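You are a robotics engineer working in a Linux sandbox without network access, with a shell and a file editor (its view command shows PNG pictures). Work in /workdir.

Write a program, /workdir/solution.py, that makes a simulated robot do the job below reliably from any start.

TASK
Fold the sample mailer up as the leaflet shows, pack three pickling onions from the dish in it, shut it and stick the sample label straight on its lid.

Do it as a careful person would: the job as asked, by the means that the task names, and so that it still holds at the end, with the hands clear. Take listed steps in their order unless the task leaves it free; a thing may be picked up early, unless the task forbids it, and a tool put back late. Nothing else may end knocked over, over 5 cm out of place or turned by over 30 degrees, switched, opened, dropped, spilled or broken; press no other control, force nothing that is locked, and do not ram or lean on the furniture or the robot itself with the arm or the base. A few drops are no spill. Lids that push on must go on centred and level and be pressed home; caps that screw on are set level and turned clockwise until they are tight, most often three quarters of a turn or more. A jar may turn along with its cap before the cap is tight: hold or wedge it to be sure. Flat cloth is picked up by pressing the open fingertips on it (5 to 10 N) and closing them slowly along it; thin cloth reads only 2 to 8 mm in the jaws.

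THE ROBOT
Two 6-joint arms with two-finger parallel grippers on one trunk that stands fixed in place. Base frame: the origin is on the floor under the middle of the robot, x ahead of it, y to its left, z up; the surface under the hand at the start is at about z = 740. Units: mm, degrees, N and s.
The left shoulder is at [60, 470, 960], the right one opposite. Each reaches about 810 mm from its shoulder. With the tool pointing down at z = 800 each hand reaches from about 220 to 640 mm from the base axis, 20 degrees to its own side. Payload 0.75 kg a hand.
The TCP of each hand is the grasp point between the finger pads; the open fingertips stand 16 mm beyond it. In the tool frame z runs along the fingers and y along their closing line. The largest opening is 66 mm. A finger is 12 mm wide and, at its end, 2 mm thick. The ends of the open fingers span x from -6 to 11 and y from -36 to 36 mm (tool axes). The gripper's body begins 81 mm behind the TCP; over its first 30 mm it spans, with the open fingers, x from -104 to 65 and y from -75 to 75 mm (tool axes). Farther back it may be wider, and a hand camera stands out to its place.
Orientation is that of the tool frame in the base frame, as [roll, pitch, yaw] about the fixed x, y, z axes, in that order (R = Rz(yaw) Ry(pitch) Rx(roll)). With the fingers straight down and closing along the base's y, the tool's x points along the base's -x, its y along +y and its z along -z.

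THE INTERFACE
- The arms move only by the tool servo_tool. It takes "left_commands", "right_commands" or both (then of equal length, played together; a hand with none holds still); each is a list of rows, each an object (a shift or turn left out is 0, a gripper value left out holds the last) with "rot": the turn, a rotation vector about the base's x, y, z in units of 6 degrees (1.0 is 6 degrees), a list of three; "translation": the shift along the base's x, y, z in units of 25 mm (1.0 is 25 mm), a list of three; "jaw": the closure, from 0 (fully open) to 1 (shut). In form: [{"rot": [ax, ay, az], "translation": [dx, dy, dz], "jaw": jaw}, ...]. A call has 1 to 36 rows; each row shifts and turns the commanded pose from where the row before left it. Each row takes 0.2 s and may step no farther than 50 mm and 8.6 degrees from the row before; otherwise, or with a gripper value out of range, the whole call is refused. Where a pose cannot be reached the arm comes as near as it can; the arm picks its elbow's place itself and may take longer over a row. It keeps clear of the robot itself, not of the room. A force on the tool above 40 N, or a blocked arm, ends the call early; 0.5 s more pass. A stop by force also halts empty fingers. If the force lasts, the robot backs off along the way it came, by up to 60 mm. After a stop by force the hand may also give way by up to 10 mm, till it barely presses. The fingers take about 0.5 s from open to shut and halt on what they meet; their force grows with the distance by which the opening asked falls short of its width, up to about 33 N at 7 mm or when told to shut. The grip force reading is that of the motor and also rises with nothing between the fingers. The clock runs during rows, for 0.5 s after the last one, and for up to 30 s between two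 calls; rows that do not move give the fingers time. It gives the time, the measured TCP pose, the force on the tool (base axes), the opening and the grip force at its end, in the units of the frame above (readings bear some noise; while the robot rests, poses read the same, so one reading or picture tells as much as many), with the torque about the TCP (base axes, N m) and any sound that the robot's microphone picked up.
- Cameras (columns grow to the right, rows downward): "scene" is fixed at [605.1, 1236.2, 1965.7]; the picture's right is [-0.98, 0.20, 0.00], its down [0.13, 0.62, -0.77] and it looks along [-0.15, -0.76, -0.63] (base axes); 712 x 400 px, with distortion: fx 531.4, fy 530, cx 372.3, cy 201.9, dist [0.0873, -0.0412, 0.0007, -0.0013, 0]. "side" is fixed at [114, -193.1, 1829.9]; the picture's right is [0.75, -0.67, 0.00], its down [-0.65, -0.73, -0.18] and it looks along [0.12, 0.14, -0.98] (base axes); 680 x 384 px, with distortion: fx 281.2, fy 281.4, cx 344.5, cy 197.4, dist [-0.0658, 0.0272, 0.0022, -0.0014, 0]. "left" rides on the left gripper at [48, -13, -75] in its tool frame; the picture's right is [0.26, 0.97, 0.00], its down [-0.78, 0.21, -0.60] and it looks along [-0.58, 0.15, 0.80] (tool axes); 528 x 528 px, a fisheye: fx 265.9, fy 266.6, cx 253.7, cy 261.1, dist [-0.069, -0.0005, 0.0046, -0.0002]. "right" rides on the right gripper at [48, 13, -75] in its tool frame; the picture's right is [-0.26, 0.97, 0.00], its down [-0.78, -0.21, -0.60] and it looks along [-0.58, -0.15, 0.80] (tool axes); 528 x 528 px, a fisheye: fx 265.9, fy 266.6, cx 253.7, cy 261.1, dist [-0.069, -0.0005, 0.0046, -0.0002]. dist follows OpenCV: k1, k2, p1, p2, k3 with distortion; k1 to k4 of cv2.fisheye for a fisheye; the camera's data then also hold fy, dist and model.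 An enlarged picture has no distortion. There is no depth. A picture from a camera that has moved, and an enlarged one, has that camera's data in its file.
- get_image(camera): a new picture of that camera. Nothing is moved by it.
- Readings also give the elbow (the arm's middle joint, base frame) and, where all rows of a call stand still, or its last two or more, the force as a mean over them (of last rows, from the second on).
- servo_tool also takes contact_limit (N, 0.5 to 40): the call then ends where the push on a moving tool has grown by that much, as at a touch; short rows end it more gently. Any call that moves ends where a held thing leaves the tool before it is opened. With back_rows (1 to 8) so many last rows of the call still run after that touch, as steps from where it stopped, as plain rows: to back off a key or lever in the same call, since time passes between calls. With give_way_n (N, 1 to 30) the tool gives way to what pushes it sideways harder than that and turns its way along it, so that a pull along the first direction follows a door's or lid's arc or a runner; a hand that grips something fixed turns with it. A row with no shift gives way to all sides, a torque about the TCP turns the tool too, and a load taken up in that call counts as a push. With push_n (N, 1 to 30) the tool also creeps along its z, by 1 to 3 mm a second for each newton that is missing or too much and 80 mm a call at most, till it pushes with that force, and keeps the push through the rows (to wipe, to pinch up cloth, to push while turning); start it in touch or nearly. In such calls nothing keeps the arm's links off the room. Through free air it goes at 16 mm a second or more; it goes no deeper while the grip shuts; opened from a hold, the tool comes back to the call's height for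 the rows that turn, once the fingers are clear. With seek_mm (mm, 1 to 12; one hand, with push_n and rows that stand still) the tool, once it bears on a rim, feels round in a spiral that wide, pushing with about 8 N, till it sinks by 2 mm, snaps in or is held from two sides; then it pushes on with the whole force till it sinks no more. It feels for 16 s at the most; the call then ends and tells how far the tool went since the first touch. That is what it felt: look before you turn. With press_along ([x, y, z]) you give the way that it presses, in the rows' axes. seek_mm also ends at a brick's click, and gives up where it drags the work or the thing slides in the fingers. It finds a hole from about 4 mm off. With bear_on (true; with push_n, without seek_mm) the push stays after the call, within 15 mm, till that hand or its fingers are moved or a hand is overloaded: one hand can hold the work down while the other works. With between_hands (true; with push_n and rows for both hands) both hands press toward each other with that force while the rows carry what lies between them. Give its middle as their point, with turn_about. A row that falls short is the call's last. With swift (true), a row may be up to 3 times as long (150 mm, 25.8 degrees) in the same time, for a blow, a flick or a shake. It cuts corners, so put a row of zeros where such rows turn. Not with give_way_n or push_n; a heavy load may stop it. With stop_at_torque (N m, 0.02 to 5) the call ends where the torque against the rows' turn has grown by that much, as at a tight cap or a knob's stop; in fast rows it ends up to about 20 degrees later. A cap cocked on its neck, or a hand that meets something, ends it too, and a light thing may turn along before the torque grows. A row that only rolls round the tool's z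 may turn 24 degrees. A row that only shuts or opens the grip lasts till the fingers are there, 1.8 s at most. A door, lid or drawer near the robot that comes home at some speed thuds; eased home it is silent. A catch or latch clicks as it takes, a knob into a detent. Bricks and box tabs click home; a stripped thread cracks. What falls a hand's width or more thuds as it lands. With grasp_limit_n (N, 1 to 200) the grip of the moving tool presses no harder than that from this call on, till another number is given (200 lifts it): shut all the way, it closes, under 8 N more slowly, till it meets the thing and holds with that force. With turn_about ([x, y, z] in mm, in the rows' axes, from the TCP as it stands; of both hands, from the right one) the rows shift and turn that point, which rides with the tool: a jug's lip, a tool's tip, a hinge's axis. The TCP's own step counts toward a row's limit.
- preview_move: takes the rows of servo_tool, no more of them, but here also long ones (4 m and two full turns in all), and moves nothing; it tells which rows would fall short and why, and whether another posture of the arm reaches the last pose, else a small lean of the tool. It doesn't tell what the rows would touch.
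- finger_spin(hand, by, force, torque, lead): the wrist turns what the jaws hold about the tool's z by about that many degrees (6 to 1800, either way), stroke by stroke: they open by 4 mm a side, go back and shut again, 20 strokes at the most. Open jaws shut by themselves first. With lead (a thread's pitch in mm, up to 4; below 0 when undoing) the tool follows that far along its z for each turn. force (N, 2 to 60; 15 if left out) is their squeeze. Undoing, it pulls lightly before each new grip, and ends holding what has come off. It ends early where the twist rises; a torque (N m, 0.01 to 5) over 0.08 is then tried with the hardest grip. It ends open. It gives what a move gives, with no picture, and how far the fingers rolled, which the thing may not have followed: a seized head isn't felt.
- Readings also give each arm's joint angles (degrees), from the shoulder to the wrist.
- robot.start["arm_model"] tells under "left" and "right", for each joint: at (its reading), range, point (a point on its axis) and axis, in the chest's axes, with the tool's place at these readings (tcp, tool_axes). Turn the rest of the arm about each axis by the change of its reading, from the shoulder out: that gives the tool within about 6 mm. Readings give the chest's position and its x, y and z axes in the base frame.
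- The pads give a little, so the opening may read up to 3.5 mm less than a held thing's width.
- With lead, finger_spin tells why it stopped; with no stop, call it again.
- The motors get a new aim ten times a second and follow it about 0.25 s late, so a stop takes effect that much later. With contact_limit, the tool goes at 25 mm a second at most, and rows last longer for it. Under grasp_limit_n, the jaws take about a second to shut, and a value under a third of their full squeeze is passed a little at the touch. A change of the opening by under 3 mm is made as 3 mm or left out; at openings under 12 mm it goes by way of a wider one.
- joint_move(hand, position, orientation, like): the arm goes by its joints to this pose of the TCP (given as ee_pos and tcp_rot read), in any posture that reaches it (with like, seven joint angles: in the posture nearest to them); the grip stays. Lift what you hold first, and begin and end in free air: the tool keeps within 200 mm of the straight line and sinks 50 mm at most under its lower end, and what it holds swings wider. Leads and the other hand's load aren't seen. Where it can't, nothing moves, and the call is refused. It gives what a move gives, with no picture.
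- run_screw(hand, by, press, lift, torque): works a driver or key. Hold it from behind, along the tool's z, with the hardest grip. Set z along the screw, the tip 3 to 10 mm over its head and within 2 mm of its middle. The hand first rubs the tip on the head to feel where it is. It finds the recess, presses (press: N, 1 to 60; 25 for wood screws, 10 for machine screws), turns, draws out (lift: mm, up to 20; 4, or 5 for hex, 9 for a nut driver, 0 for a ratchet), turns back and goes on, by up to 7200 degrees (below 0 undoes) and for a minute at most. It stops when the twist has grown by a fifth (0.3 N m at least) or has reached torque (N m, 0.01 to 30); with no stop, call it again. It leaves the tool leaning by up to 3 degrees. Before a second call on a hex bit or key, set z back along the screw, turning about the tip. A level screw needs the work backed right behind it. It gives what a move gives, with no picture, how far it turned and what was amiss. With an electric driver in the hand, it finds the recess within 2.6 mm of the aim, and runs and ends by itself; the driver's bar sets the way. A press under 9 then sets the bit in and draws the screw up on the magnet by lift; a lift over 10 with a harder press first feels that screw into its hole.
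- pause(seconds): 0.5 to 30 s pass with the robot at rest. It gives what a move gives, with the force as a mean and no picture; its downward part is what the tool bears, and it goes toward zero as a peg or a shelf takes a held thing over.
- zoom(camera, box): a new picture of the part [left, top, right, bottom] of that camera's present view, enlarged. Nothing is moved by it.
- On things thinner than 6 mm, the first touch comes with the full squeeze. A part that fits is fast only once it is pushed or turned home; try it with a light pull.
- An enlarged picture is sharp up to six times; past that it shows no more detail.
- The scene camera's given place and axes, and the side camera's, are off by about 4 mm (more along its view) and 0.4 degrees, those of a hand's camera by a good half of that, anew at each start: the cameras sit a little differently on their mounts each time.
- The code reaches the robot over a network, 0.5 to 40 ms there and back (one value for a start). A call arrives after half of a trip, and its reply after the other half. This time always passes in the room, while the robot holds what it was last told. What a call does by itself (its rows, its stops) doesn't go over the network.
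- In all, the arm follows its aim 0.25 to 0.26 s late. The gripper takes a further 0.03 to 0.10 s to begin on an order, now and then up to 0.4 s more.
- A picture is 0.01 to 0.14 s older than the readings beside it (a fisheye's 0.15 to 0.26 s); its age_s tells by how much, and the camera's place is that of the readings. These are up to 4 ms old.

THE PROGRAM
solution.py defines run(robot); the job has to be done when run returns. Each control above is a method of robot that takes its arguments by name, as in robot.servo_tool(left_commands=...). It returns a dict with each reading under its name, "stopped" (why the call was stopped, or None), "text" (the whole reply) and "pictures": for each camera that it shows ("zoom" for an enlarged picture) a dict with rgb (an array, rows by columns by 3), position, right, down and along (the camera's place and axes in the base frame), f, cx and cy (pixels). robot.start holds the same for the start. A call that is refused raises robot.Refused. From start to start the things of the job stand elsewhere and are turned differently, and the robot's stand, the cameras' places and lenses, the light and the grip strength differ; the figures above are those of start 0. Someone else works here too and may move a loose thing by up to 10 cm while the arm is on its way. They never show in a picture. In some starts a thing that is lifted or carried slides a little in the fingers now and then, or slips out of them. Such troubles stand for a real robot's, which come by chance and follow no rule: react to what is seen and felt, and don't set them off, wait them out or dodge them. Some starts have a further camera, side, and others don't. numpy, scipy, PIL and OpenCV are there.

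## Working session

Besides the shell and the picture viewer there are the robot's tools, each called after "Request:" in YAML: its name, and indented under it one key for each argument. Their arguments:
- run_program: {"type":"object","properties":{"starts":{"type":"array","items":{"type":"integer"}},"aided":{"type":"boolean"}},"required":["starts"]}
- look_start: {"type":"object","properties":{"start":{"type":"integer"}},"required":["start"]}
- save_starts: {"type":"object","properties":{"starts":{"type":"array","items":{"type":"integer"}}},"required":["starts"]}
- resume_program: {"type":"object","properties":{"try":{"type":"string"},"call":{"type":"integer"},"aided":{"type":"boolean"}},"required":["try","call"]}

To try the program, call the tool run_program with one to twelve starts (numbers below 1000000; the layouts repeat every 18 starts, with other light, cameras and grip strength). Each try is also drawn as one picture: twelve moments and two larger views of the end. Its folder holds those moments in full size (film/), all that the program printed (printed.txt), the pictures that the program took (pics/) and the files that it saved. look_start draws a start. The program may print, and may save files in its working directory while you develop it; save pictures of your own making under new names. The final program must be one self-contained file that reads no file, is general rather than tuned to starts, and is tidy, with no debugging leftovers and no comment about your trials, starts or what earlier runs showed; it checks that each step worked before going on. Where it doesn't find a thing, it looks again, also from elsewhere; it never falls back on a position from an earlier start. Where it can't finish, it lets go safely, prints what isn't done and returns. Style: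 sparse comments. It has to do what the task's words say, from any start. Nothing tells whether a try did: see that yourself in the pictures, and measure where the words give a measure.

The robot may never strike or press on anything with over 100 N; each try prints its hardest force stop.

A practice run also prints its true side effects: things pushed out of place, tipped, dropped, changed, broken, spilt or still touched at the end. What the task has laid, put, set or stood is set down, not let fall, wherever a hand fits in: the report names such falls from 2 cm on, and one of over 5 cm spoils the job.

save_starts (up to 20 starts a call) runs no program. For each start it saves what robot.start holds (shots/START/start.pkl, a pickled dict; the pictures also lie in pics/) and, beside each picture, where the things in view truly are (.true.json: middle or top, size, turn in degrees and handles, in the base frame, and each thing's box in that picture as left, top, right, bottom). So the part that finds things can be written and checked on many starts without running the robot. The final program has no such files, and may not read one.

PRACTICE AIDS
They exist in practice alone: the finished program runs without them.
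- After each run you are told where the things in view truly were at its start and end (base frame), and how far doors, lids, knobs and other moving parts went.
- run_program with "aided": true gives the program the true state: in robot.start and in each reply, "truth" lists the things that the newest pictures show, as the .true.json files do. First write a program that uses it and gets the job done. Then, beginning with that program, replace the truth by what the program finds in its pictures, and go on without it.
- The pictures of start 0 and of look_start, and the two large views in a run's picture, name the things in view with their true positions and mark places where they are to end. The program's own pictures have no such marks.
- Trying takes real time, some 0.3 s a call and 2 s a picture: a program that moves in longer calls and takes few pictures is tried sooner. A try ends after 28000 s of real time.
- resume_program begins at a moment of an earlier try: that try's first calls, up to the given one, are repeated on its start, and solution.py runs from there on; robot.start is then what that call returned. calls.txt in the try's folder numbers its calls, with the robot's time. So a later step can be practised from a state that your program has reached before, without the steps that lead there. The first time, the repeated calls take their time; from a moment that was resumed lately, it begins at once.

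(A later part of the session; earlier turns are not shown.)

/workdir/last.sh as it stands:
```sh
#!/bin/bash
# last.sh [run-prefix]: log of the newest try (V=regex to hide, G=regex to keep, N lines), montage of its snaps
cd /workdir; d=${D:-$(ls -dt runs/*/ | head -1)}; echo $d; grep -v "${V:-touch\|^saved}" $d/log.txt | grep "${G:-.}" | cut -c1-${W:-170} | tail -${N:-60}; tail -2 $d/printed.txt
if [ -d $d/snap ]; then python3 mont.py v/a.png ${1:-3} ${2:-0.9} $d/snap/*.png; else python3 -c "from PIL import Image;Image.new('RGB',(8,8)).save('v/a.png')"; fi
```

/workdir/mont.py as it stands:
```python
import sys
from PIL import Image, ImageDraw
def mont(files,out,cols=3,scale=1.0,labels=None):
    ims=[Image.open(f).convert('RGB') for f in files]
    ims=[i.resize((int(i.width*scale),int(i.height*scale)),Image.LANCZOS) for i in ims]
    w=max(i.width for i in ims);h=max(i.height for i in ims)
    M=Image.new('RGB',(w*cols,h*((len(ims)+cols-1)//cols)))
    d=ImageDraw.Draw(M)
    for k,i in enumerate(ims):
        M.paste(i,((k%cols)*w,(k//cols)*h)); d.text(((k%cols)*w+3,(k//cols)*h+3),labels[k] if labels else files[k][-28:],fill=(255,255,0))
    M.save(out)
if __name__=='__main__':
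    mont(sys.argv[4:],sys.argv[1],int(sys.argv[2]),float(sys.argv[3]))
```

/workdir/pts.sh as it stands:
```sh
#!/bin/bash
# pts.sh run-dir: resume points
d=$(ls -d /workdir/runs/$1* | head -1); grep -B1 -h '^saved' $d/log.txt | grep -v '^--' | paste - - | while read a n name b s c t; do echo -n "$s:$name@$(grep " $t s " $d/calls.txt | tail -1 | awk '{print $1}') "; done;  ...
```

Request:
run_program:
  starts: [63,88,31,18,20,29,41,53]
  aided: true

```text
start 63: the program ran to its end; ended at 1377 s after 1071 calls; force stops 0; side effects: none; picture: runs/119_start63/film.png
truly, at the start (base frame, mm): sample mailer middle [274.0, -52.0, 741.0], turned -61.0 degrees; pickling onion middle [382.0, 271.0, 765.0], turned -108.0 degrees; sample mailer inside top [277.0, -50.0, 743.0], turned -61.0 degrees; pickling onion middle [312.0, 300.0, 764.0], turned -108.0 degrees; pickling onion middle [456.0, 251.0, 763.0], turned -108.0 degrees; sample label middle [395.0, -406.0, 815.0], turned -113.0 degrees; sample mailer left lid wing middle [374.0, 131.0, 741.0], turned to 0.0 degrees (shut 90.0, open 0.0); sample mailer left back ear middle [292.0, 96.0, 741.0], turned to 0.0 degrees (shut 90.0, open 0.0); sample mailer front wall middle [196.0, -95.0, 741.0], turned to 0.0 degrees (shut 90.0, open 0.0); sample mailer back wall middle [352.0, -8.0, 741.0], turned to -0.0 degrees (shut 90.0, open 0.0); sample mailer right outer wall middle [337.0, -166.0, 741.0], turned to -0.0 degrees (shut 90.0, open 0.0); dish middle [384.0, 275.0, 749.0], turned -108.0 degrees; sample mailer right front ear middle [255.0, -199.0, 741.0], turned to -0.0 degrees (shut 90.0, open 0.0); sample mailer left wall top middle [193.0, 94.0, 741.0], turned to 0.0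 degrees (shut 90.0, open 0.0); sample mailer left outer wall middle [210.0, 63.0, 741.0], turned to -0.0 degrees (shut 90.0, open 0.0); sample mailer left inner wall middle [176.0, 125.0, 741.0], turned to 0.0 degrees (shut 90.0, open 0.0)
truly, at the end (base frame, mm): sample mailer middle [339.0, -49.0, 741.0], turned -114.0 degrees; pickling onion middle [379.0, -11.0, 762.0], turned 157.0 degrees; sample mailer inside top [343.0, -51.0, 743.0], turned -114.0 degrees; pickling onion middle [328.0, -116.0, 764.0], turned 161.0 degrees; pickling onion middle [315.0, -40.0, 763.0], turned 157.0 degrees; sample label middle [395.0, -406.0, 815.0], turned -113.0 degrees; sample mailer left lid wing middle [425.0, 32.0, 861.0], turned to 24.5 degrees (shut 90.0, open 0.0); dish middle [384.0, 276.0, 749.0], turned -108.0 degrees; sample mailer right wall top middle [300.0, -136.0, 806.0], turned to 93.3 degrees (shut 90.0, open 0.0); sample mailer left wall top middle [379.0, 38.0, 806.0], turned to 90.8 degrees (shut 90.0, open 0.0); sample mailer right lid wing middle [334.0, -136.0, 861.0], turned to 103.1 degrees (shut 90.0, open 0.0); sample mailer right outer wall middle [298.0, -139.0, 774.0], turned to 89.6 degrees (shut 90.0, open 0.0); sample mailer left outer wall middle [380.0, 41.0, 774.0], turned to 89.6 degrees (shut 90.0, open 0.0); sample mailer right inner wall middle [301.0, -132.0, 774.0], turned to 86.1 degrees (shut 90.0, open 0.0); sample mailer left inner wall middle [377.0, 34.0, 774.0], turned to 88.6 degrees (shut 90.0, open 0.0); sample mailer right back ear middle [328.0, -148.0, 772.0], turned to 89.5 degrees (shut 90.0, open 0.0)
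truly, parts that move: sample mailer left lid wing turns from 90 (shut) to 0 (open) degrees: 0 at the start, -60.7 to 56.5 on the way, 24.5 at the end; sample mailer left back ear turns from 90 (shut) to 0 (open) degrees: 0 at the start, -42.1 to 161.7 on the way, 89.5 at the end; sample mailer front wall turns from 90 (shut) to 0 (open) degrees: 0 at the start, 0 to 155.1 on the way, 89.7 at the end; sample mailer back wall turns from 90 (shut) to 0 (open) degrees: -0 at the start, -0 to 96.6 on the way, 90.7 at the end; sample mailer right outer wall turns from 90 (shut) to 0 (open) degrees: -0 at the start, -0.3 to 90.4 on the way, 89.6 at the end; sample mailer right front ear turns from 90 (shut) to 0 (open) degrees: -0 at the start, -52 to 164.9 on the way, 89.5 at the end; sample mailer left wall top turns from 90 (shut) to 0 (open) degrees: 0 at the start, -0.9 to 98.4 on the way, 90.8 at the end; sample mailer left outer wall turns from 90 (shut) to 0 (open) degrees: -0 at the start, -1.2 to 90.6 on the way, 89.6 at the end
Not done: shutting the lid, sticking on the label (it did not hold).

start 88: the program ran to its end; ended at 1255 s after 941 calls; force stops 0; side effects: none; picture: runs/119_start88/film.png
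truly, at the start (base frame, mm): sample mailer middle [251.0, -28.0, 741.0], turned -77.0 degrees; pickling onion middle [300.0, 266.0, 763.0], turned 99.0 degrees; sample mailer inside top [255.0, -27.0, 743.0], turned -77.0 degrees; pickling onion middle [374.0, 282.0, 765.0], turned 99.0 degrees; pickling onion middle [450.0, 288.0, 764.0], turned 99.0 degrees; sample label middle [319.0, -439.0, 815.0], turned -66.0 degrees; dish middle [375.0, 277.0, 749.0], turned 99.0 degrees; sample mailer left lid wing middle [397.0, 121.0, 741.0], turned to 0.0 degrees (shut 90.0, open 0.0); sample mailer left back ear middle [308.0, 109.0, 741.0], turned to 0.0 degrees (shut 90.0, open 0.0); sample mailer back wall middle [338.0, -7.0, 741.0], turned to -0.0 degrees (shut 90.0, open 0.0); sample mailer left inner wall middle [204.0, 169.0, 741.0], turned to 0.0 degrees (shut 90.0, open 0.0); sample mailer left wall top middle [212.0, 134.0, 741.0], turned to 0.0 degrees (shut 90.0, open 0.0); sample mailer left outer wall middle [220.0, 99.0, 741.0], turned to -0.0 degrees (shut 90.0, open 0.0); sample mailer right outer wall middle [281.0, -155.0, 741.0], turned to -0.0 degrees (shut 90.0, open 0.0); sample mailer right back ear middle [364.0, -124.0, 741.0], turned to 0.0 degrees (shut 90.0, open 0.0); sample mailer front wall middle [165.0, -49.0, 741.0], turned to 0.0 degrees (shut 90.0, open 0.0)
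truly, at the end (base frame, mm): sample mailer middle [367.0, -38.0, 741.0], turned -90.0 degrees; pickling onion middle [402.0, 30.0, 761.0], turned -42.0 degrees; sample mailer inside top [371.0, -38.0, 743.0], turned -90.0 degrees; pickling onion middle [394.0, -90.0, 764.0], turned 3.0 degrees; pickling onion middle [402.0, -44.0, 763.0], turned -175.0 degrees; sample label middle [319.0, -439.0, 815.0], turned -66.0 degrees; dish middle [375.0, 277.0, 749.0], turned 99.0 degrees; sample mailer right lid wing middle [410.0, -146.0, 862.0], turned to 32.7 degrees (shut 90.0, open 0.0); label feeder middle [354.0, -424.0, 777.0], turned -66.0 degrees; sample mailer left wall top middle [367.0, 57.0, 807.0], turned to 87.7 degrees (shut 90.0, open 0.0); sample mailer right wall top middle [367.0, -134.0, 807.0], turned to 87.2 degrees (shut 90.0, open 0.0); sample mailer left lid wing middle [400.0, 43.0, 862.0], turned to 103.5 degrees (shut 90.0, open 0.0); sample mailer left outer wall middle [367.0, 60.0, 774.0], turned to 89.6 degrees (shut 90.0, open 0.0); sample mailer right outer wall middle [367.0, -137.0, 774.0], turned to 89.6 degrees (shut 90.0, open 0.0); sample mailer left inner wall middle [367.0, 53.0, 775.0], turned to 91.7 degrees (shut 90.0, open 0.0); sample mailer right inner wall middle [367.0, -130.0, 775.0], turned to 92.2 degrees (shut 90.0, open 0.0)
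truly, parts that move: sample mailer left lid wing turns from 90 (shut) to 0 (open) degrees: 0 at the start, 0 to 172 on the way, 103.5 at the end; sample mailer left back ear turns from 90 (shut) to 0 (open) degrees: 0 at the start, -46.1 to 161.4 on the way, 89.5 at the end; sample mailer back wall turns from 90 (shut) to 0 (open) degrees: -0 at the start, -0 to 91.7 on the way, 90.4 at the end; sample mailer left inner wall turns from 90 (shut) to 0 (open) degrees: 0 at the start, 0 to 108.3 on the way, 91.7 at the end; sample mailer left wall top turns from 90 (shut) to 0 (open) degrees: 0 at the start, -0.8 to 99.2 on the way, 87.7 at the end; sample mailer left outer wall turns from 90 (shut) to 0 (open) degrees: -0 at the start, -0.1 to 90.6 on the way, 89.6 at the end; sample mailer right outer wall turns from 90 (shut) to 0 (open) degrees: -0 at the start, -0.8 to 90.4 on the way, 89.6 at the end; sample mailer right back ear turns from 90 (shut) to 0 (open) degrees: 0 at the start, -46.1 to 161.2 on the way, 89.5 at the end
Not done: shutting the lid, sticking on the label (it did not hold).

start 31: the program ran to its end; ended at 1384 s after 1058 calls; force stops 1, the hardest at 40 N; side effects: none; picture: runs/119_start31/film.png
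truly, at the start (base frame, mm): sample mailer middle [324.0, -72.0, 741.0], turned -81.0 degrees; pickling onion middle [346.0, 261.0, 765.0], turned -86.0 degrees; sample mailer inside top [328.0, -72.0, 743.0], turned -81.0 degrees; pickling onion middle [271.0, 261.0, 764.0], turned -86.0 degrees; pickling onion middle [422.0, 270.0, 763.0], turned -86.0 degrees; sample label middle [254.0, -446.0, 815.0], turned -94.0 degrees; dish middle [346.0, 265.0, 749.0], turned -86.0 degrees; sample mailer left inner wall middle [291.0, 127.0, 741.0], turned to 0.0 degrees (shut 90.0, open 0.0); sample mailer right outer wall middle [345.0, -202.0, 741.0], turned to -0.0 degrees (shut 90.0, open 0.0); sample mailer left wall top middle [297.0, 92.0, 741.0], turned to 0.0 degrees (shut 90.0, open 0.0); sample mailer right front ear middle [257.0, -205.0, 741.0], turned to -0.0 degrees (shut 90.0, open 0.0); sample mailer front wall middle [236.0, -87.0, 741.0], turned to 0.0 degrees (shut 90.0, open 0.0); sample mailer left back ear middle [391.0, 60.0, 741.0], turned to 0.0 degrees (shut 90.0, open 0.0); sample mailer right wall top middle [351.0, -237.0, 741.0], turned to 0.0 degrees (shut 90.0, open 0.0); sample mailer right back ear middle [430.0, -177.0, 741.0], turned to 0.0 degrees (shut 90.0, open 0.0); sample mailer left outer wall middle [302.0, 57.0, 741.0], turned to -0.0 degrees (shut 90.0, open 0.0)
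truly, at the end (base frame, mm): sample mailer middle [340.0, -48.0, 741.0], turned -117.0 degrees; pickling onion middle [380.0, -11.0, 763.0], turned 168.0 degrees; sample mailer inside top [343.0, -50.0, 743.0], turned -117.0 degrees; pickling onion middle [326.0, -108.0, 764.0], turned 171.0 degrees; pickling onion middle [312.0, -51.0, 762.0], turned 177.0 degrees; sample label middle [254.0, -446.0, 815.0], turned -94.0 degrees; sample mailer left lid wing middle [429.0, 29.0, 862.0], turned to 26.1 degrees (shut 90.0, open 0.0); sample mailer left wall top middle [382.0, 37.0, 806.0], turned to 90.7 degrees (shut 90.0, open 0.0); sample mailer right wall top middle [297.0, -133.0, 806.0], turned to 93.7 degrees (shut 90.0, open 0.0); sample mailer right lid wing middle [332.0, -135.0, 862.0], turned to 103.1 degrees (shut 90.0, open 0.0); dish middle [346.0, 266.0, 749.0], turned -86.0 degrees; sample mailer left outer wall middle [384.0, 40.0, 774.0], turned to 89.6 degrees (shut 90.0, open 0.0); sample mailer right outer wall middle [296.0, -136.0, 774.0], turned to 89.6 degrees (shut 90.0, open 0.0); sample mailer right front ear middle [269.0, -119.0, 773.0], turned to 89.5 degrees (shut 90.0, open 0.0); sample mailer left inner wall middle [381.0, 34.0, 774.0], turned to 88.7 degrees (shut 90.0, open 0.0); sample mailer right inner wall middle [299.0, -130.0, 774.0], turned to 85.7 degrees (shut 90.0, open 0.0)
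truly, parts that move: sample mailer left inner wall turns from 90 (shut) to 0 (open) degrees: 0 at the start, 0 to 105.7 on the way, 88.7 at the end; sample mailer right outer wall turns from 90 (shut) to 0 (open) degrees: -0 at the start, -0.4 to 90.4 on the way, 89.6 at the end; sample mailer left wall top turns from 90 (shut) to 0 (open) degrees: 0 at the start, -0.7 to 98.4 on the way, 90.7 at the end; sample mailer right front ear turns from 90 (shut) to 0 (open) degrees: -0 at the start, -47.3 to 157.3 on the way, 89.5 at the end; sample mailer front wall turns from 90 (shut) to 0 (open) degrees: 0 at the start, 0 to 153.8 on the way, 89.7 at the end; sample mailer left back ear turns from 90 (shut) to 0 (open) degrees: 0 at the start, -65.3 to 159.9 on the way, 89.5 at the end; sample mailer right wall top turns from 90 (shut) to 0 (open) degrees: 0 at the start, 0 to 99.5 on the way, 93.7 at the end; sample mailer right back ear turns from 90 (shut) to 0 (open) degrees: 0 at the start, -65.3 to 163 on the way, 89.5 at the end
Not done: shutting the lid, sticking on the label (it did not hold).

start 18: the program ran to its end; ended at 1308 s after 1047 calls; force stops 4, the hardest at 40 N; side effects: none; picture: runs/119_start18/film.png
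truly, at the start (base frame, mm): sample mailer middle [288.0, 25.0, 741.0], turned -59.0 degrees; pickling onion middle [442.0, 295.0, 763.0], turned -97.0 degrees; sample mailer inside top [292.0, 27.0, 743.0], turned -59.0 degrees; pickling onion middle [291.0, 313.0, 764.0], turned -97.0 degrees; pickling onion middle [366.0, 299.0, 765.0], turned -97.0 degrees; sample label middle [315.0, -438.0, 815.0], turned -63.0 degrees; dish middle [366.0, 304.0, 749.0], turned -97.0 degrees; sample mailer left lid wing middle [382.0, 211.0, 741.0], turned to 0.0 degrees (shut 90.0, open 0.0); sample mailer tuck flap middle [511.0, 159.0, 741.0], turned to -0.0 degrees (shut 90.0, open 0.0); sample mailer lid middle [439.0, 116.0, 741.0], turned to -0.0 degrees (shut 90.0, open 0.0); sample mailer left back ear middle [301.0, 173.0, 741.0], turned to 0.0 degrees (shut 90.0, open 0.0); sample mailer right front ear middle [275.0, -124.0, 741.0], turned to -0.0 degrees (shut 90.0, open 0.0); sample mailer right outer wall middle [356.0, -88.0, 741.0], turned to -0.0 degrees (shut 90.0, open 0.0); sample mailer front wall middle [212.0, -21.0, 741.0], turned to 0.0 degrees (shut 90.0, open 0.0); sample mailer right wall top middle [374.0, -118.0, 741.0], turned to 0.0 degrees (shut 90.0, open 0.0); sample mailer back wall middle [365.0, 71.0, 741.0], turned to -0.0 degrees (shut 90.0, open 0.0)
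truly, at the end (base frame, mm): sample mailer middle [377.0, -35.0, 741.0], turned -90.0 degrees; pickling onion middle [442.0, 298.0, 763.0], turned -99.0 degrees; sample mailer inside top [381.0, -35.0, 743.0], turned -90.0 degrees; pickling onion middle [291.0, 315.0, 764.0], turned -90.0 degrees; pickling onion middle [366.0, 299.0, 765.0], turned -97.0 degrees; sample label middle [315.0, -438.0, 815.0], turned -63.0 degrees; sample mailer right inner wall middle [377.0, -175.0, 785.0], turned to 26.4 degrees (shut 90.0, open 0.0); sample mailer right wall top middle [377.0, -196.0, 757.0], turned to 91.5 degrees (shut 90.0, open 0.0); dish middle [366.0, 304.0, 749.0], turned -97.0 degrees; label feeder middle [349.0, -420.0, 777.0], turned -63.0 degrees; sample mailer left lid wing middle [444.0, 76.0, 861.0], turned to 2.8 degrees (shut 90.0, open 0.0); sample mailer right lid wing middle [423.0, -129.0, 865.0], turned to 72.2 degrees (shut 90.0, open 0.0); sample mailer left wall top middle [377.0, 60.0, 806.0], turned to 92.7 degrees (shut 90.0, open 0.0); sample mailer right outer wall middle [377.0, -165.0, 748.0], turned to 11.0 degrees (shut 90.0, open 0.0); sample mailer left outer wall middle [377.0, 64.0, 774.0], turned to 89.6 degrees (shut 90.0, open 0.0); sample mailer right front ear middle [346.0, -130.0, 772.0], turned to 89.0 degrees (shut 90.0, open 0.0)
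truly, parts that move: sample mailer left lid wing turns from 90 (shut) to 0 (open) degrees: 0 at the start, 0 to 16.5 on the way, 2.8 at the end; sample mailer tuck flap turns from 90 (shut) to 0 (open) degrees: -0 at the start, -0 to 0.4 on the way, 0.2 at the end; sample mailer lid turns from 90 (shut) to 0 (open) degrees: -0 at the start, -8.8 to 7 on the way, -7.7 at the end; sample mailer left back ear turns from 90 (shut) to 0 (open) degrees: 0 at the start, -43.4 to 157.4 on the way, 89.5 at the end; sample mailer right front ear turns from 90 (shut) to 0 (open) degrees: -0 at the start, -51.6 to 164.2 on the way, 89 at the end; sample mailer right outer wall turns from 90 (shut) to 0 (open) degrees: -0 at the start, -4.3 to 90.5 on the way, 11 at the end; sample mailer front wall turns from 90 (shut) to 0 (open) degrees: 0 at the start, 0 to 154.9 on the way, 91 at the end; sample mailer right wall top turns from 90 (shut) to 0 (open) degrees: 0 at the start, 0 to 159 on the way, 91.5 at the end
Not done: folding the mailer, packing the onions, shutting the lid, sticking on the label (it did not hold).

start 20: the program ran to its end; ended at 1427 s after 1131 calls; force stops 4, the hardest at 45 N; side effects: none; picture: runs/119_start20/film.png
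truly, at the start (base frame, mm): sample mailer middle [288.0, 27.0, 741.0], turned -80.0 degrees; pickling onion middle [400.0, 262.0, 763.0], turned -157.0 degrees; sample mailer inside top [292.0, 27.0, 743.0], turned -80.0 degrees; pickling onion middle [341.0, 402.0, 764.0], turned -157.0 degrees; pickling onion middle [365.0, 330.0, 765.0], turned -157.0 degrees; sample label middle [334.0, -396.0, 815.0], turned -107.0 degrees; dish middle [370.0, 332.0, 749.0], turned -157.0 degrees; sample mailer left lid wing middle [442.0, 167.0, 741.0], turned to 0.0 degrees (shut 90.0, open 0.0); sample mailer right back ear middle [395.0, -76.0, 741.0], turned to 0.0 degrees (shut 90.0, open 0.0); sample mailer back wall middle [375.0, 42.0, 741.0], turned to -0.0 degrees (shut 90.0, open 0.0); sample mailer right outer wall middle [310.0, -102.0, 741.0], turned to -0.0 degrees (shut 90.0, open 0.0); sample mailer left back ear middle [353.0, 160.0, 741.0], turned to 0.0 degrees (shut 90.0, open 0.0); sample mailer right wall top middle [317.0, -138.0, 741.0], turned to 0.0 degrees (shut 90.0, open 0.0); sample mailer right lid wing middle [481.0, -52.0, 741.0], turned to 0.0 degrees (shut 90.0, open 0.0); sample mailer left inner wall middle [252.0, 226.0, 741.0], turned to 0.0 degrees (shut 90.0, open 0.0); sample mailer lid middle [461.0, 57.0, 741.0], turned to -0.0 degrees (shut 90.0, open 0.0)
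truly, at the end (base frame, mm): sample mailer middle [382.0, -26.0, 741.0], turned -91.0 degrees; pickling onion middle [416.0, 27.0, 761.0], turned -4.0 degrees; sample mailer inside top [386.0, -26.0, 743.0], turned -91.0 degrees; pickling onion middle [411.0, -79.0, 764.0], turned 2.0 degrees; pickling onion middle [352.0, -24.0, 763.0], turned 1.0 degrees; sample label middle [334.0, -396.0, 815.0], turned -107.0 degrees; sample mailer left lid wing middle [434.0, 83.0, 862.0], turned to 17.0 degrees (shut 90.0, open 0.0); label feeder middle [371.0, -406.0, 777.0], turned -107.0 degrees; sample mailer right wall top middle [380.0, -121.0, 806.0], turned to 93.5 degrees (shut 90.0, open 0.0); dish middle [378.0, 334.0, 749.0], turned -153.0 degrees; sample mailer left wall top middle [383.0, 69.0, 807.0], turned to 90.3 degrees (shut 90.0, open 0.0); sample mailer right lid wing middle [415.0, -108.0, 862.0], turned to 103.6 degrees (shut 90.0, open 0.0); sample mailer right outer wall middle [380.0, -125.0, 774.0], turned to 89.6 degrees (shut 90.0, open 0.0); sample mailer left outer wall middle [383.0, 72.0, 774.0], turned to 89.6 degrees (shut 90.0, open 0.0); sample mailer right inner wall middle [380.0, -118.0, 774.0], turned to 85.9 degrees (shut 90.0, open 0.0); sample mailer left inner wall middle [383.0, 65.0, 775.0], turned to 89.1 degrees (shut 90.0, open 0.0)
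truly, parts that move: sample mailer left lid wing turns from 90 (shut) to 0 (open) degrees: 0 at the start, 0 to 48.7 on the way, 17 at the end; sample mailer right back ear turns from 90 (shut) to 0 (open) degrees: 0 at the start, -42.4 to 161.1 on the way, 89.5 at the end; sample mailer back wall turns from 90 (shut) to 0 (open) degrees: -0 at the start, -0 to 93.3 on the way, 90 at the end; sample mailer right outer wall turns from 90 (shut) to 0 (open) degrees: -0 at the start, -0.6 to 90.8 on the way, 89.6 at the end; sample mailer left back ear turns from 90 (shut) to 0 (open) degrees: 0 at the start, -42.4 to 165.3 on the way, 89.5 at the end; sample mailer right wall top turns from 90 (shut) to 0 (open) degrees: 0 at the start, -21.1 to 97.9 on the way, 93.5 at the end; sample mailer right lid wing turns from 90 (shut) to 0 (open) degrees: 0 at the start, -10.7 to 172 on the way, 103.6 at the end; sample mailer left inner wall turns from 90 (shut) to 0 (open) degrees: 0 at the start, -0.2 to 106.4 on the way, 89.1 at the end
Not done: shutting the lid, sticking on the label (it did not hold).

start 29: the program ran to its end; ended at 1437 s after 1117 calls; force stops 1, the hardest at 40 N; side effects: none; picture: runs/119_start29/film.png
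truly, at the start (base frame, mm): sample mailer middle [288.0, 25.0, 741.0], turned -72.0 degrees; pickling onion middle [439.0, 284.0, 763.0], turned -105.0 degrees; sample mailer inside top [292.0, 27.0, 743.0], turned -72.0 degrees; pickling onion middle [293.0, 324.0, 764.0], turned -105.0 degrees; pickling onion middle [364.0, 299.0, 765.0], turned -105.0 degrees; sample label middle [257.0, -368.0, 815.0], turned -108.0 degrees; dish middle [366.0, 304.0, 749.0], turned -105.0 degrees; sample mailer right back ear middle [409.0, -62.0, 741.0], turned to 0.0 degrees (shut 90.0, open 0.0); sample mailer back wall middle [373.0, 53.0, 741.0], turned to -0.0 degrees (shut 90.0, open 0.0); sample mailer right outer wall middle [329.0, -99.0, 741.0], turned to -0.0 degrees (shut 90.0, open 0.0); sample mailer right wall top middle [340.0, -133.0, 741.0], turned to 0.0 degrees (shut 90.0, open 0.0); sample mailer right front ear middle [242.0, -116.0, 741.0], turned to -0.0 degrees (shut 90.0, open 0.0); sample mailer right lid wing middle [490.0, -25.0, 741.0], turned to 0.0 degrees (shut 90.0, open 0.0); sample mailer right inner wall middle [351.0, -167.0, 741.0], turned to 0.0 degrees (shut 90.0, open 0.0); sample mailer front wall middle [204.0, -2.0, 741.0], turned to 0.0 degrees (shut 90.0, open 0.0); sample mailer lid middle [456.0, 80.0, 741.0], turned to -0.0 degrees (shut 90.0, open 0.0)
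truly, at the end (base frame, mm): sample mailer middle [365.0, -70.0, 741.0], turned -68.0 degrees; pickling onion middle [368.0, -13.0, 762.0], turned -152.0 degrees; sample mailer inside top [368.0, -68.0, 743.0], turned -68.0 degrees; pickling onion middle [415.0, -106.0, 766.0], turned 165.0 degrees; pickling onion middle [398.0, -64.0, 762.0], turned 37.0 degrees; sample label middle [257.0, -368.0, 815.0], turned -108.0 degrees; sample mailer left lid wing middle [356.0, 43.0, 859.0], turned to 29.5 degrees (shut 90.0, open 0.0); sample mailer right wall top middle [401.0, -158.0, 806.0], turned to 93.8 degrees (shut 90.0, open 0.0); sample mailer left wall top middle [329.0, 19.0, 806.0], turned to 92.2 degrees (shut 90.0, open 0.0); sample mailer right lid wing middle [417.0, -136.0, 857.0], turned to 103.4 degrees (shut 90.0, open 0.0); label feeder middle [294.0, -380.0, 777.0], turned -108.0 degrees; sample mailer right outer wall middle [402.0, -161.0, 774.0], turned to 89.6 degrees (shut 90.0, open 0.0); sample mailer left outer wall middle [328.0, 22.0, 774.0], turned to 89.6 degrees (shut 90.0, open 0.0); sample mailer right front ear middle [371.0, -170.0, 773.0], turned to 89.5 degrees (shut 90.0, open 0.0); sample mailer right inner wall middle [399.0, -154.0, 774.0], turned to 85.5 degrees (shut 90.0, open 0.0); sample mailer left inner wall middle [330.0, 15.0, 774.0], turned to 87.2 degrees (shut 90.0, open 0.0)
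truly, parts that move: sample mailer right back ear turns from 90 (shut) to 0 (open) degrees: 0 at the start, -41.6 to 157.5 on the way, 89.5 at the end; sample mailer back wall turns from 90 (shut) to 0 (open) degrees: -0 at the start, -0 to 92.7 on the way, 90 at the end; sample mailer right outer wall turns from 90 (shut) to 0 (open) degrees: -0 at the start, -0.6 to 90.4 on the way, 89.6 at the end; sample mailer right wall top turns from 90 (shut) to 0 (open) degrees: 0 at the start, 0 to 99.5 on the way, 93.8 at the end; sample mailer right front ear turns from 90 (shut) to 0 (open) degrees: -0 at the start, -50.6 to 161.3 on the way, 89.5 at the end; sample mailer right lid wing turns from 90 (shut) to 0 (open) degrees: 0 at the start, 0 to 172 on the way, 103.4 at the end; sample mailer right inner wall turns from 90 (shut) to 0 (open) degrees: 0 at the start, -0.1 to 106.1 on the way, 85.5 at the end; sample mailer front wall turns from 90 (shut) to 0 (open) degrees: 0 at the start, 0 to 154.5 on the way, 89.7 at the end
Not done: shutting the lid, sticking on the label (it did not hold).

start 41: the program ran to its end; ended at 999 s after 811 calls; force stops 4, the hardest at 47 N; side effects: none; picture: runs/119_start41/film.png
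truly, at the start (base frame, mm): sample mailer middle [247.0, 21.0, 741.0], turned -97.0 degrees; pickling onion middle [288.0, 322.0, 764.0], turned -112.0 degrees; sample mailer inside top [251.0, 21.0, 743.0], turned -97.0 degrees; pickling onion middle [428.0, 264.0, 763.0], turned -112.0 degrees; pickling onion middle [356.0, 289.0, 765.0], turned -112.0 degrees; sample label middle [278.0, -434.0, 815.0], turned -52.0 degrees; sample mailer right back ear middle [319.0, -109.0, 741.0], turned to 0.0 degrees (shut 90.0, open 0.0); sample mailer back wall middle [336.0, 10.0, 741.0], turned to -0.0 degrees (shut 90.0, open 0.0); sample mailer right lid wing middle [408.0, -111.0, 741.0], turned to 0.0 degrees (shut 90.0, open 0.0); sample mailer lid middle [422.0, -1.0, 741.0], turned to -0.0 degrees (shut 90.0, open 0.0); sample mailer right outer wall middle [230.0, -108.0, 741.0], turned to -0.0 degrees (shut 90.0, open 0.0); sample mailer right wall top middle [226.0, -144.0, 741.0], turned to 0.0 degrees (shut 90.0, open 0.0); sample mailer tuck flap middle [505.0, -12.0, 741.0], turned to -0.0 degrees (shut 90.0, open 0.0); sample mailer right inner wall middle [221.0, -179.0, 741.0], turned to 0.0 degrees (shut 90.0, open 0.0); sample mailer left back ear middle [349.0, 129.0, 741.0], turned to 0.0 degrees (shut 90.0, open 0.0); sample mailer left lid wing middle [436.0, 109.0, 741.0], turned to 0.0 degrees (shut 90.0, open 0.0)
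truly, at the end (base frame, mm): sample mailer middle [371.0, -38.0, 741.0], turned -90.0 degrees; pickling onion middle [288.0, 323.0, 764.0], turned -112.0 degrees; sample mailer inside top [375.0, -38.0, 743.0], turned -90.0 degrees; pickling onion middle [429.0, 266.0, 763.0], turned -112.0 degrees; pickling onion middle [356.0, 290.0, 765.0], turned -112.0 degrees; sample label middle [278.0, -434.0, 815.0], turned -52.0 degrees; sample mailer right wall top middle [370.0, -177.0, 796.0], turned to 30.9 degrees (shut 90.0, open 0.0); sample mailer right inner wall middle [370.0, -148.0, 811.0], turned to 75.2 degrees (shut 90.0, open 0.0); sample mailer left lid wing middle [429.0, 73.0, 862.0], turned to 0.5 degrees (shut 90.0, open 0.0); sample mailer right lid wing middle [429.0, -149.0, 862.0], turned to -1.4 degrees (shut 90.0, open 0.0); dish middle [359.0, 295.0, 749.0], turned -112.0 degrees; label feeder middle [308.0, -411.0, 777.0], turned -52.0 degrees; sample mailer left wall top middle [372.0, 58.0, 806.0], turned to 91.3 degrees (shut 90.0, open 0.0); sample mailer right outer wall middle [370.0, -156.0, 767.0], turned to 51.3 degrees (shut 90.0, open 0.0); sample mailer left outer wall middle [372.0, 61.0, 774.0], turned to 89.6 degrees (shut 90.0, open 0.0); sample mailer left front ear middle [340.0, 58.0, 773.0], turned to 89.5 degrees (shut 90.0, open 0.0)
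truly, parts that move: sample mailer right back ear turns from 90 (shut) to 0 (open) degrees: 0 at the start, -44.1 to 160.5 on the way, 86.7 at the end; sample mailer back wall turns from 90 (shut) to 0 (open) degrees: -0 at the start, -0 to 91.1 on the way, 89.1 at the end; sample mailer right lid wing turns from 90 (shut) to 0 (open) degrees: 0 at the start, -8.9 to 31.7 on the way, -1.4 at the end; sample mailer lid turns from 90 (shut) to 0 (open) degrees: -0 at the start, -3.3 to 6.9 on the way, 0.5 at the end; sample mailer right outer wall turns from 90 (shut) to 0 (open) degrees: -0 at the start, -1.5 to 90.8 on the way, 51.3 at the end; sample mailer right wall top turns from 90 (shut) to 0 (open) degrees: 0 at the start, -21.3 to 60.4 on the way, 30.9 at the end; sample mailer tuck flap turns from 90 (shut) to 0 (open) degrees: -0 at the start, -0 to 0.1 on the way, 0.1 at the end; sample mailer right inner wall turns from 90 (shut) to 0 (open) degrees: 0 at the start, -17.7 to 131.4 on the way, 75.2 at the end
Not done: folding the mailer, packing the onions, shutting the lid, sticking on the label (it did not hold).

start 53: the program ran to its end; ended at 1342 s after 1018 calls; force stops 0; side effects: none; picture: runs/119_start53/film.png
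truly, at the start (base frame, mm): sample mailer middle [231.0, 23.0, 741.0], turned -91.0 degrees; pickling onion middle [349.0, 339.0, 765.0], turned 30.0 degrees; sample mailer inside top [235.0, 23.0, 743.0], turned -91.0 degrees; pickling onion middle [308.0, 403.0, 763.0], turned 30.0 degrees; pickling onion middle [383.0, 271.0, 764.0], turned 30.0 degrees; sample label middle [311.0, -379.0, 815.0], turned -124.0 degrees; sample mailer back wall middle [320.0, 21.0, 741.0], turned to -0.0 degrees (shut 90.0, open 0.0); sample mailer right back ear middle [315.0, -99.0, 741.0], turned to 0.0 degrees (shut 90.0, open 0.0); sample mailer lid middle [407.0, 19.0, 741.0], turned to -0.0 degrees (shut 90.0, open 0.0); sample mailer right lid wing middle [405.0, -92.0, 741.0], turned to 0.0 degrees (shut 90.0, open 0.0); dish middle [345.0, 337.0, 749.0], turned 30.0 degrees; sample mailer right outer wall middle [228.0, -108.0, 741.0], turned to -0.0 degrees (shut 90.0, open 0.0); sample mailer tuck flap middle [491.0, 17.0, 741.0], turned to -0.0 degrees (shut 90.0, open 0.0); sample mailer right wall top middle [227.0, -144.0, 741.0], turned to 0.0 degrees (shut 90.0, open 0.0); sample mailer left lid wing middle [410.0, 130.0, 741.0], turned to 0.0 degrees (shut 90.0, open 0.0); sample mailer left back ear middle [321.0, 141.0, 741.0], turned to 0.0 degrees (shut 90.0, open 0.0)
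truly, at the end (base frame, mm): sample mailer middle [375.0, -29.0, 741.0], turned -90.0 degrees; pickling onion middle [394.0, 24.0, 763.0], turned 178.0 degrees; sample mailer inside top [379.0, -29.0, 743.0], turned -90.0 degrees; pickling onion middle [369.0, -85.0, 760.0], turned 178.0 degrees; pickling onion middle [341.0, -45.0, 761.0], turned 163.0 degrees; sample label middle [311.0, -379.0, 815.0], turned -124.0 degrees; sample mailer left lid wing middle [425.0, 80.0, 862.0], turned to 17.4 degrees (shut 90.0, open 0.0); label feeder middle [343.0, -400.0, 777.0], turned -124.0 degrees; sample mailer right wall top middle [374.0, -124.0, 806.0], turned to 93.3 degrees (shut 90.0, open 0.0); sample mailer left wall top middle [375.0, 66.0, 807.0], turned to 86.4 degrees (shut 90.0, open 0.0); sample mailer right lid wing middle [408.0, -111.0, 862.0], turned to 103.6 degrees (shut 90.0, open 0.0); dish middle [347.0, 345.0, 749.0], turned 32.0 degrees; sample mailer right outer wall middle [374.0, -128.0, 774.0], turned to 89.6 degrees (shut 90.0, open 0.0); sample mailer left outer wall middle [375.0, 69.0, 774.0], turned to 89.6 degrees (shut 90.0, open 0.0); sample mailer right inner wall middle [374.0, -121.0, 774.0], turned to 86.1 degrees (shut 90.0, open 0.0); sample mailer left inner wall middle [375.0, 62.0, 775.0], turned to 93.0 degrees (shut 90.0, open 0.0)
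truly, parts that move: sample mailer back wall turns from 90 (shut) to 0 (open) degrees: -0 at the start, -0 to 93.8 on the way, 90.2 at the end; sample mailer right back ear turns from 90 (shut) to 0 (open) degrees: 0 at the start, -48.3 to 157.7 on the way, 89.5 at the end; sample mailer lid turns from 90 (shut) to 0 (open) degrees: -0 at the start, -3.9 to 6.8 on the way, -0.9 at the end; sample mailer right lid wing turns from 90 (shut) to 0 (open) degrees: 0 at the start, -5.7 to 172 on the way, 103.6 at the end; sample mailer right outer wall turns from 90 (shut) to 0 (open) degrees: -0 at the start, -0.7 to 90.6 on the way, 89.6 at the end; sample mailer tuck flap turns from 90 (shut) to 0 (open) degrees: -0 at the start, -0 to 148.8 on the way, 67.8 at the end; sample mailer right wall top turns from 90 (shut) to 0 (open) degrees: 0 at the start, 0 to 97.9 on the way, 93.3 at the end; sample mailer left lid wing turns from 90 (shut) to 0 (open) degrees: 0 at the start, 0 to 48.6 on the way, 17.4 at the end
Not done: shutting the lid, sticking on the label (it did not hold).
```

```bash
cd /workdir; stat -c '%y %n' runs/118_start40/log.txt runs/119_start63/log.txt runs/119_start41/log.txt
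D=runs/119_start88 V="touch\|^saved\|^    \|confirm\|^bring\| bring " N=400 W=150 ./last.sh | sed -n '/fold_flaps/,$p' | sed 's/ at \[.*\] / /' | head -64; ./pts.sh 119_start88
```

```text
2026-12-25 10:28:17.796279257 +0000 runs/118_start40/log.txt
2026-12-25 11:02:16.568365249 +0000 runs/119_start63/log.txt
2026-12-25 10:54:03.260344442 +0000 runs/119_start41/log.txt
== 12 fold_flaps
swept [ 1.7 -0.1 -0.1] [ 1.6  2.4 -0.1] w0 w-1 t12 l2 
swept [ 3.9 -3.1  0.1] [3.7 5.4 1. ] w0 w-1 t22 l4 
swept [ 4.7 -4.2 -0.4] [4.4 7.9 7.5] w0 w-1 t29 l5 
swept [ 4.  -3.4 -0.7] [0.9 3.4 4.7] w0 w-1 t68 l4 
swept [ 3.  -1.9 -0.4] [-0.6  1.   3.6] w0 w-1 t110 l2 
swept [ 0.2  1.7 -0.3] [-4.3 -3.3  2.7] w0 w-1 t129 l-0 
squeezed 25.8 w0 w-1 t146 l-0 b90 
left w0 w-1 t76 l-1 b90 
swept [0.3 2.1 0. ] [-0.5 -1.4 -0.7] w0 w18 t76 l-1 
swept [0.4 2.1 0. ] [ 1.4  1.  -0.8] w1 w23 t76 l-2 
swept [0.2 2.4 0. ] [ 2.7  0.8 -0.7] w1 w44 t76 l-2 
swept [-3.6  6.7  0.1] [-0.8 -2.4 -1.6] w1 w62 t76 l-1 
swept [-2.4  5.9 -0.1] [-1.5 -2.5 -0.2] w1 w38 t76 l-1 
swept [-2.2  5.4 -0.2] [-1.1 -0.6 -0.8] w1 w38 t76 l-1 
squeezed 2.2 w1 w8 t76 l-1 b90 r:rail-wingR 11
swept [ 0.5 -0.1  0.1] [0.  2.8 1.2] w13 w15 t76 l-1 r:rail-wingR 12
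swept [-2.3  3.4  0.1] [-0.9  2.   1.3] w20 w21 t76 l-2 
swept [-4.1  3.7  0.1] [-0.8  2.1  1.3] w42 w21 t76 l-2 
swept [-2.4 -0.6 -1.7] [2.1 4.9 1.2] w76 w20 t76 l-2 
swept [-0.9 -1.  -1.3] [2.1 5.3 1.2] w112 w14 t76 l-1 
swept [-1.9  0.4 -1.1] [2.2 5.2 1.2] w137 w13 t76 l-1 
squeezed 7.4 w172 w10 t76 l-1 b90 r:rail-wingR 12
left w92 w10 t76 l-1 b90 r:rail-wingR 12
left w92 w22 t76 l-1 b90 
look51 attempt [376 -37 -90] err [ 3.8 -1.5 -0. ] sup 351 lid=-1/nan~2 tuck=75/nan~2 topR=75/87 innerR=-1/92 wingR=20/22~2 topL=-0/88 wingL=97/92~7
== 13 fold_flaps
swept [-4.2  7.8  0.4] [-5.8 -6.9 -0.2] w92 w22 t76 l1 
swept [-4.2  7.8  0.4] [-5.6 -6.8 -0.3] w92 w22 t76 l1 
swept [-4.2  7.9  0.5] [-5.2 -6.8  0.2] w92 w22 t76 l1 
swept [-3.   6.8  0.7] [-4.  -5.6 -1. ] w92 w22 t85 l1 
swept [-1.3  4.5  0.1] [-4.4 -5.6 -0.8] w92 w22 t110 l0 
swept [-0.2  2.  -0.4] [-3.5 -3.   2.3] w92 w22 t129 l1 
squeezed 53.0 w92 w22 t114 l-4 b90 
left w92 w22 t59 l-1 b90 
swept [-5.   7.6 -1.6] [-1.8 -3.4 -1.3] w92 w25 t59 l1 
swept [-4.9  7.8 -0.8] [-1.4 -3.4 -1. ] w92 w27 t59 l2 
swept [-4.7  8.  -0.6] [-1.8 -3.5 -1.3] w92 w27 t60 l2 
swept [-4.2  6.8 -1.1] [-1.  -3.3 -2.2] w92 w27 t60 l2 
swept [-1.3  3.9 -1.4] [-0.8 -1.5 -0.9] w92 w27 t60 l2 
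swept [-0.5  1.9 -1.7] [ 0.6 -0.7 -1.1] w92 w27 t60 l2 
squeezed 0.0 w92 w27 t60 l2 b90 
swept [ 4.4 -5.4 -1.6] [2.5 7.1 2.4] w92 w27 t60 l2 
swept [ 4.9 -5.6 -0.6] [2.5 7.3 2.5] w92 w27 t60 l2 
swept [ 5.2 -6.5 -0.5] [2.4 7.4 2.5] w92 w27 t60 l2 
swept [ 3.3 -4.6 -1.4] [2.3 7.5 3.1] w92 w27 t60 l2 
swept [ 0.6 -1.2 -0.2] [1.  4.9 2.5] w100 w27 t60 l1 
swept [-0.6  1.2  0.3] [-0.1  1.2  0.5] w99 w27 t60 l0 
squeezed 0.0 w92 w27 t60 l0 b91 
left w92 w27 t60 l2 b91 
left w92 w27 t60 l2 b91 
look53 attempt [ 334  -66 -107] err [ 5.3 -2.1  0.6] sup 334 lid=1/2~1 tuck=60/nan~1 topR=76/87 innerR=-0/92 wingR=26/27~1 topL=-0/88 wingL=99/92~4
== 14 fold_flaps
swept [-2.9  7.8  0.3] [-5.6 -8.1 -0.6] w172 w27 t76 l-1 
swept [-2.9  8.   0.3] [-5.2 -8.  -0.7] w172 w27 t76 l-1 
swept [-3.   8.1  0.2] [-4.6 -7.3 -0.3] w172 w27 t76 l-1 
swept [-3.   7.8 -0.7] [-2.5 -6.1 -1.6] w172 w27 t76 l-0 
swept [-5.   9.4 -1.4] [-6.2 -2.9 14.5] w172 w27 t76 l-0 
swept [-10.1  15.1  -1.9] [-11.3  -2.3  28.4] w172 w27 t76 l1 
squeezed 23.7 w172 w27 t30 l2 b90 
left w172 w27 t58 l1 b91 
swept [-2.3  5.3 -1. ] [-0.2 -0.9 -1. ] w172 w53 t58 l-0 
swept [-2.2  5.8 -1.2] [-0.4 -2.1 -1.9] w172 w73 t58 l-0 
swept [-3.   7.2 -1. ] [-2.8 -4.8 -1.3] w172 w33 t58 l-1 
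s1:raise_back@41 s2:raise_front@154 s3:raise_front@227 s4:square_back@267 s5:earsL@301 s6:earsR@369 s7:side_wallL@433 s8:side_wallR@551 s9:pack_one@640 s10:pack_one@678 s11:pack_one@714 s12:fold_flaps@750 s13:fold_flaps@800 s14:fold_flaps@851 
```

```bash
cd /workdir && for s in 63 20 53; do D=runs/119_start$s V="touch\|^saved\|^    \|confirm\|^bring\| bring " N=400 W=110 ./last.sh | sed -n '/fold_flaps/,$p' | sed 's/ at \[.*\] / /' | sed -n '8,25p'; ./pts.sh 119_start$s | grep -o 's[0-9]*:fold_flaps@[0-9]*' | head -1; done; grep -n "def crease_flap" -B8 -A16 runs/107*/solution.py | tail -28
```

```text
squeezed 22.5 w-7 w-1 t148 l-0 b91 
left w-8 w-1 t80 l-1 b91 
swept [ 0.2  1.4 -0.1] [ 0.2 -1.8  0.5] w-5 w19 t80 l-2 
swept [ 0.3  1.3 -0.1] [2.3 0.4 1.1] w-0 w26 t80 l-2 
swept [ 0.4  1.5 -0. ] [2.4 0.2 1. ] w-0 w47 t80 l-2 
swept [-2.3  5.6  0.1] [ 1.1 -1.8 -1. ] w-5 w81 t80 l-1 
swept [-2.4  5.5  0.1] [ 1.2 -2.4 -1.3] w-5 w106 t80 l-1 
swept [-2.4  5.4  0.1] [ 2.4 -0.7 -1.3] w-5 w129 t80 l-1 
squeezed 6.8 w-6 w172 t80 l-1 b91 
swept [ 4.2 -6.4 -0.9] [3.8 5.7 1.6] w-19 w172 t80 l-2 
swept [ 3.1 -5.1  0.4] [3.9 5.9 1.7] w-11 w172 t80 l-2 
swept [ 1.6 -3.4  0.3] [3.8 5.9 1.8] w-3 w172 t80 l-2 
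swept [ 0.1 -4.3 -2.4] [2.9 4.7 2.3] w-6 w172 t80 l-2 
swept [ 0.7 -2.7 -1.8] [1.9 2.9 1.9] w-13 w172 t80 l-2 
swept [-1.2 -1.6 -0.4] [2.1 1.8 1.3] w-13 w172 t80 l-1 
squeezed 2.1 w-9 w172 t80 l-1 b91 l:rail-wingL 12
left w-13 w172 t80 l-1 b90 
left w-13 w104 t80 l-1 b90 
s13:fold_flaps@863
squeezed 24.6 w0 w-1 t147 l-1 b91 
left w0 w-1 t77 l-1 b90 
swept [-0.3  0.3 -1.2] [-0.9 -1.3 -0.5] w0 w17 t77 l-1 
swept [-0.3  0.3 -1. ] [ 1.   0.8 -0.6] w1 w22 t77 l-2 
swept [-0.6  1.  -0.9] [ 2.2  1.5 -0.5] w1 w42 t77 l-2 
swept [-2.3  3.3 -1. ] [ 1.1 -1.8 -1.2] w1 w73 t77 l-2 
swept [-2.6  3.6 -1.2] [-0.4 -2.1 -0.3] w1 w109 t77 l-1 
swept [-2.6  3.5 -1.3] [ 0.4 -1.   0.3] w1 w131 t77 l-1 
squeezed 7.0 w1 w172 t77 l-1 b90 
swept [ 0.6 -0.8  1.3] [-1.9  1.1  2.4] w19 w172 t77 l-2 
swept [-2.1  2.2  0.1] [-2.9 -0.3  2.7] w25 w172 t77 l-3 
swept [-3.2  2.   0.2] [-1.3  1.7  2.4] w49 w172 t77 l-3 
swept [ 2.8 -6.2 -0.1] [1.7 5.1 1.5] w40 w172 t77 l-2 
swept [ 1.6 -3.5  0.4] [0.7 4.2 1.7] w39 w172 t77 l-2 
swept [ 0.8 -0.5  1.7] [0.7 3.  1. ] w39 w172 t77 l-2 
squeezed 2.2 w13 w172 t76 l-1 b90 
left w27 w172 t76 l-1 b90 
left w27 w104 t76 l-1 b90 
s13:fold_flaps@920
squeezed 22.4 w-0 w-1 t149 l1 b90 
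left w-0 w-1 t78 l0 b90 
swept [-1.3  1.7  4.5] [-1.1 -2.2  1.4] w-0 w17 t78 l-1 
swept [0.2 0.5 4.6] [1.2 0.5 0.8] w1 w21 t78 l-2 
swept [-0.6  1.5  4.9] [2.4 1.5 1.1] w2 w40 t78 l-2 
swept [-3.2  4.6  4.6] [ 0.9 -2.2 -0.8] w2 w78 t78 l-1 
swept [-3.5  4.4  4.4] [ 0.8 -1.9 -1.2] w2 w105 t78 l-0 
swept [-3.9  4.3  4.3] [ 0.3 -1.2 -0.1] w2 w128 t78 l-0 
squeezed 6.6 w2 w172 t78 l-0 b90 
swept [ 0.1 -0.9 -2.1] [-0.9  0.9  2.3] w19 w172 t78 l-2 
swept [-3.1  2.1 -2. ] [-1.7  0.2  2.2] w26 w172 t78 l-2 
swept [-3.8  2.1 -2.3] [-1.6  0.4  2.3] w49 w172 t78 l-2 
swept [ 2.  -4.7 -2.5] [3.5 6.5 2.5] w46 w172 t78 l-2 
swept [ 1.  -3.6 -1.6] [1.4 4.1 3. ] w39 w172 t78 l-2 
swept [0.6 0.1 0.2] [0.7 2.5 2.3] w39 w172 t78 l-2 
squeezed 2.2 w12 w172 t78 l-1 b90 l:rail-wingL 12
left w27 w172 t78 l-1 b90 
left w27 w104 t78 l-1 b90 
s13:fold_flaps@822
1421-        rig.fly({hand: [at(70, 72, 0, 75, 50)]}, speed=15, within=1.5)
1422-        rig.move({hand: [at(70, 72, 0, 75, 0)] * 4}, grasp_limit_n=200)
1423-
1424-    def flap_path(self, side, hinge, out, tilt, force=0.0):
1425-        """One finger sweeps a flap of the lid round to its inner face while the other passes behind the lid."""
1426-        return [(*self.on_lid(side, *vec(*hinge) + d * vec(*out), n, tilt, 66, True), self.along(side, -force * push * Y))
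1427-                for d, n, push in ((75, -20, 0), (40, -20, 0), (40, 10, 1), (36, 33, 1), (24, 43, 1), (6, 47, 0.7), (-14, 42, 0.3), (-30, 31, 0))]
1428-
1429:    def crease_flap(self, side, hinge, out, tilt, gap):
1430-        rig, hand, path = self.rig, self.hand(side), self.flap_path(side, hinge, out, tilt, 2.0)
1431-        self.go(side, *path[0][:2])
1432-        rig.fly({hand: [path[1]]}, speed=15)
1433-        for p in path[2:]:
1434-            rig.move({hand: [p]}, speed=6)
1435-            rep(self, 'swept %s %s' % tuple(self.mailer.T[:3, :3].T @ (h.T - h.aimed)[:3, 3] for h in rig.hands), 'wingL', 'wingR', 'tuck', 'lid')
1436-        tip = vec(*hinge) - 36 * vec(*out)
1437-        rig.move({hand: [self.on_lid(side, *tip, n, tilt, g) for n, g in ((-2, 52), (2, 38), (gap / 2 + 2, gap + 12), *[(gap / 2, gap)] * 4)]},
1438-                 speed=4, grasp_limit_n=15)
1439-        rep(self, 'squeezed %.1f' % hand.width, 'wingL', 'wingR', 'tuck', 'lid', 'back', pic=(0, 40, 130))
1440-
1441-    def leave_flap(self, side, hinge, out, tilt):
1442-        rig, hand, path = self.rig, self.hand(side), self.flap_path(side, hinge, out, tilt)
1443-        clear = self.on_lid(side, *vec(*hinge) + 75 * vec(*out), 36, tilt, 66, True)
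1444-        rig.move({hand: [(hand.aimed, 0)] * 2 + path[:3:-1] + [clear]}, speed=8, grasp_limit_n=200)
1445-        rep(self, 'left', 'wingL', 'wingR', 'tuck', 'lid', 'back')
```

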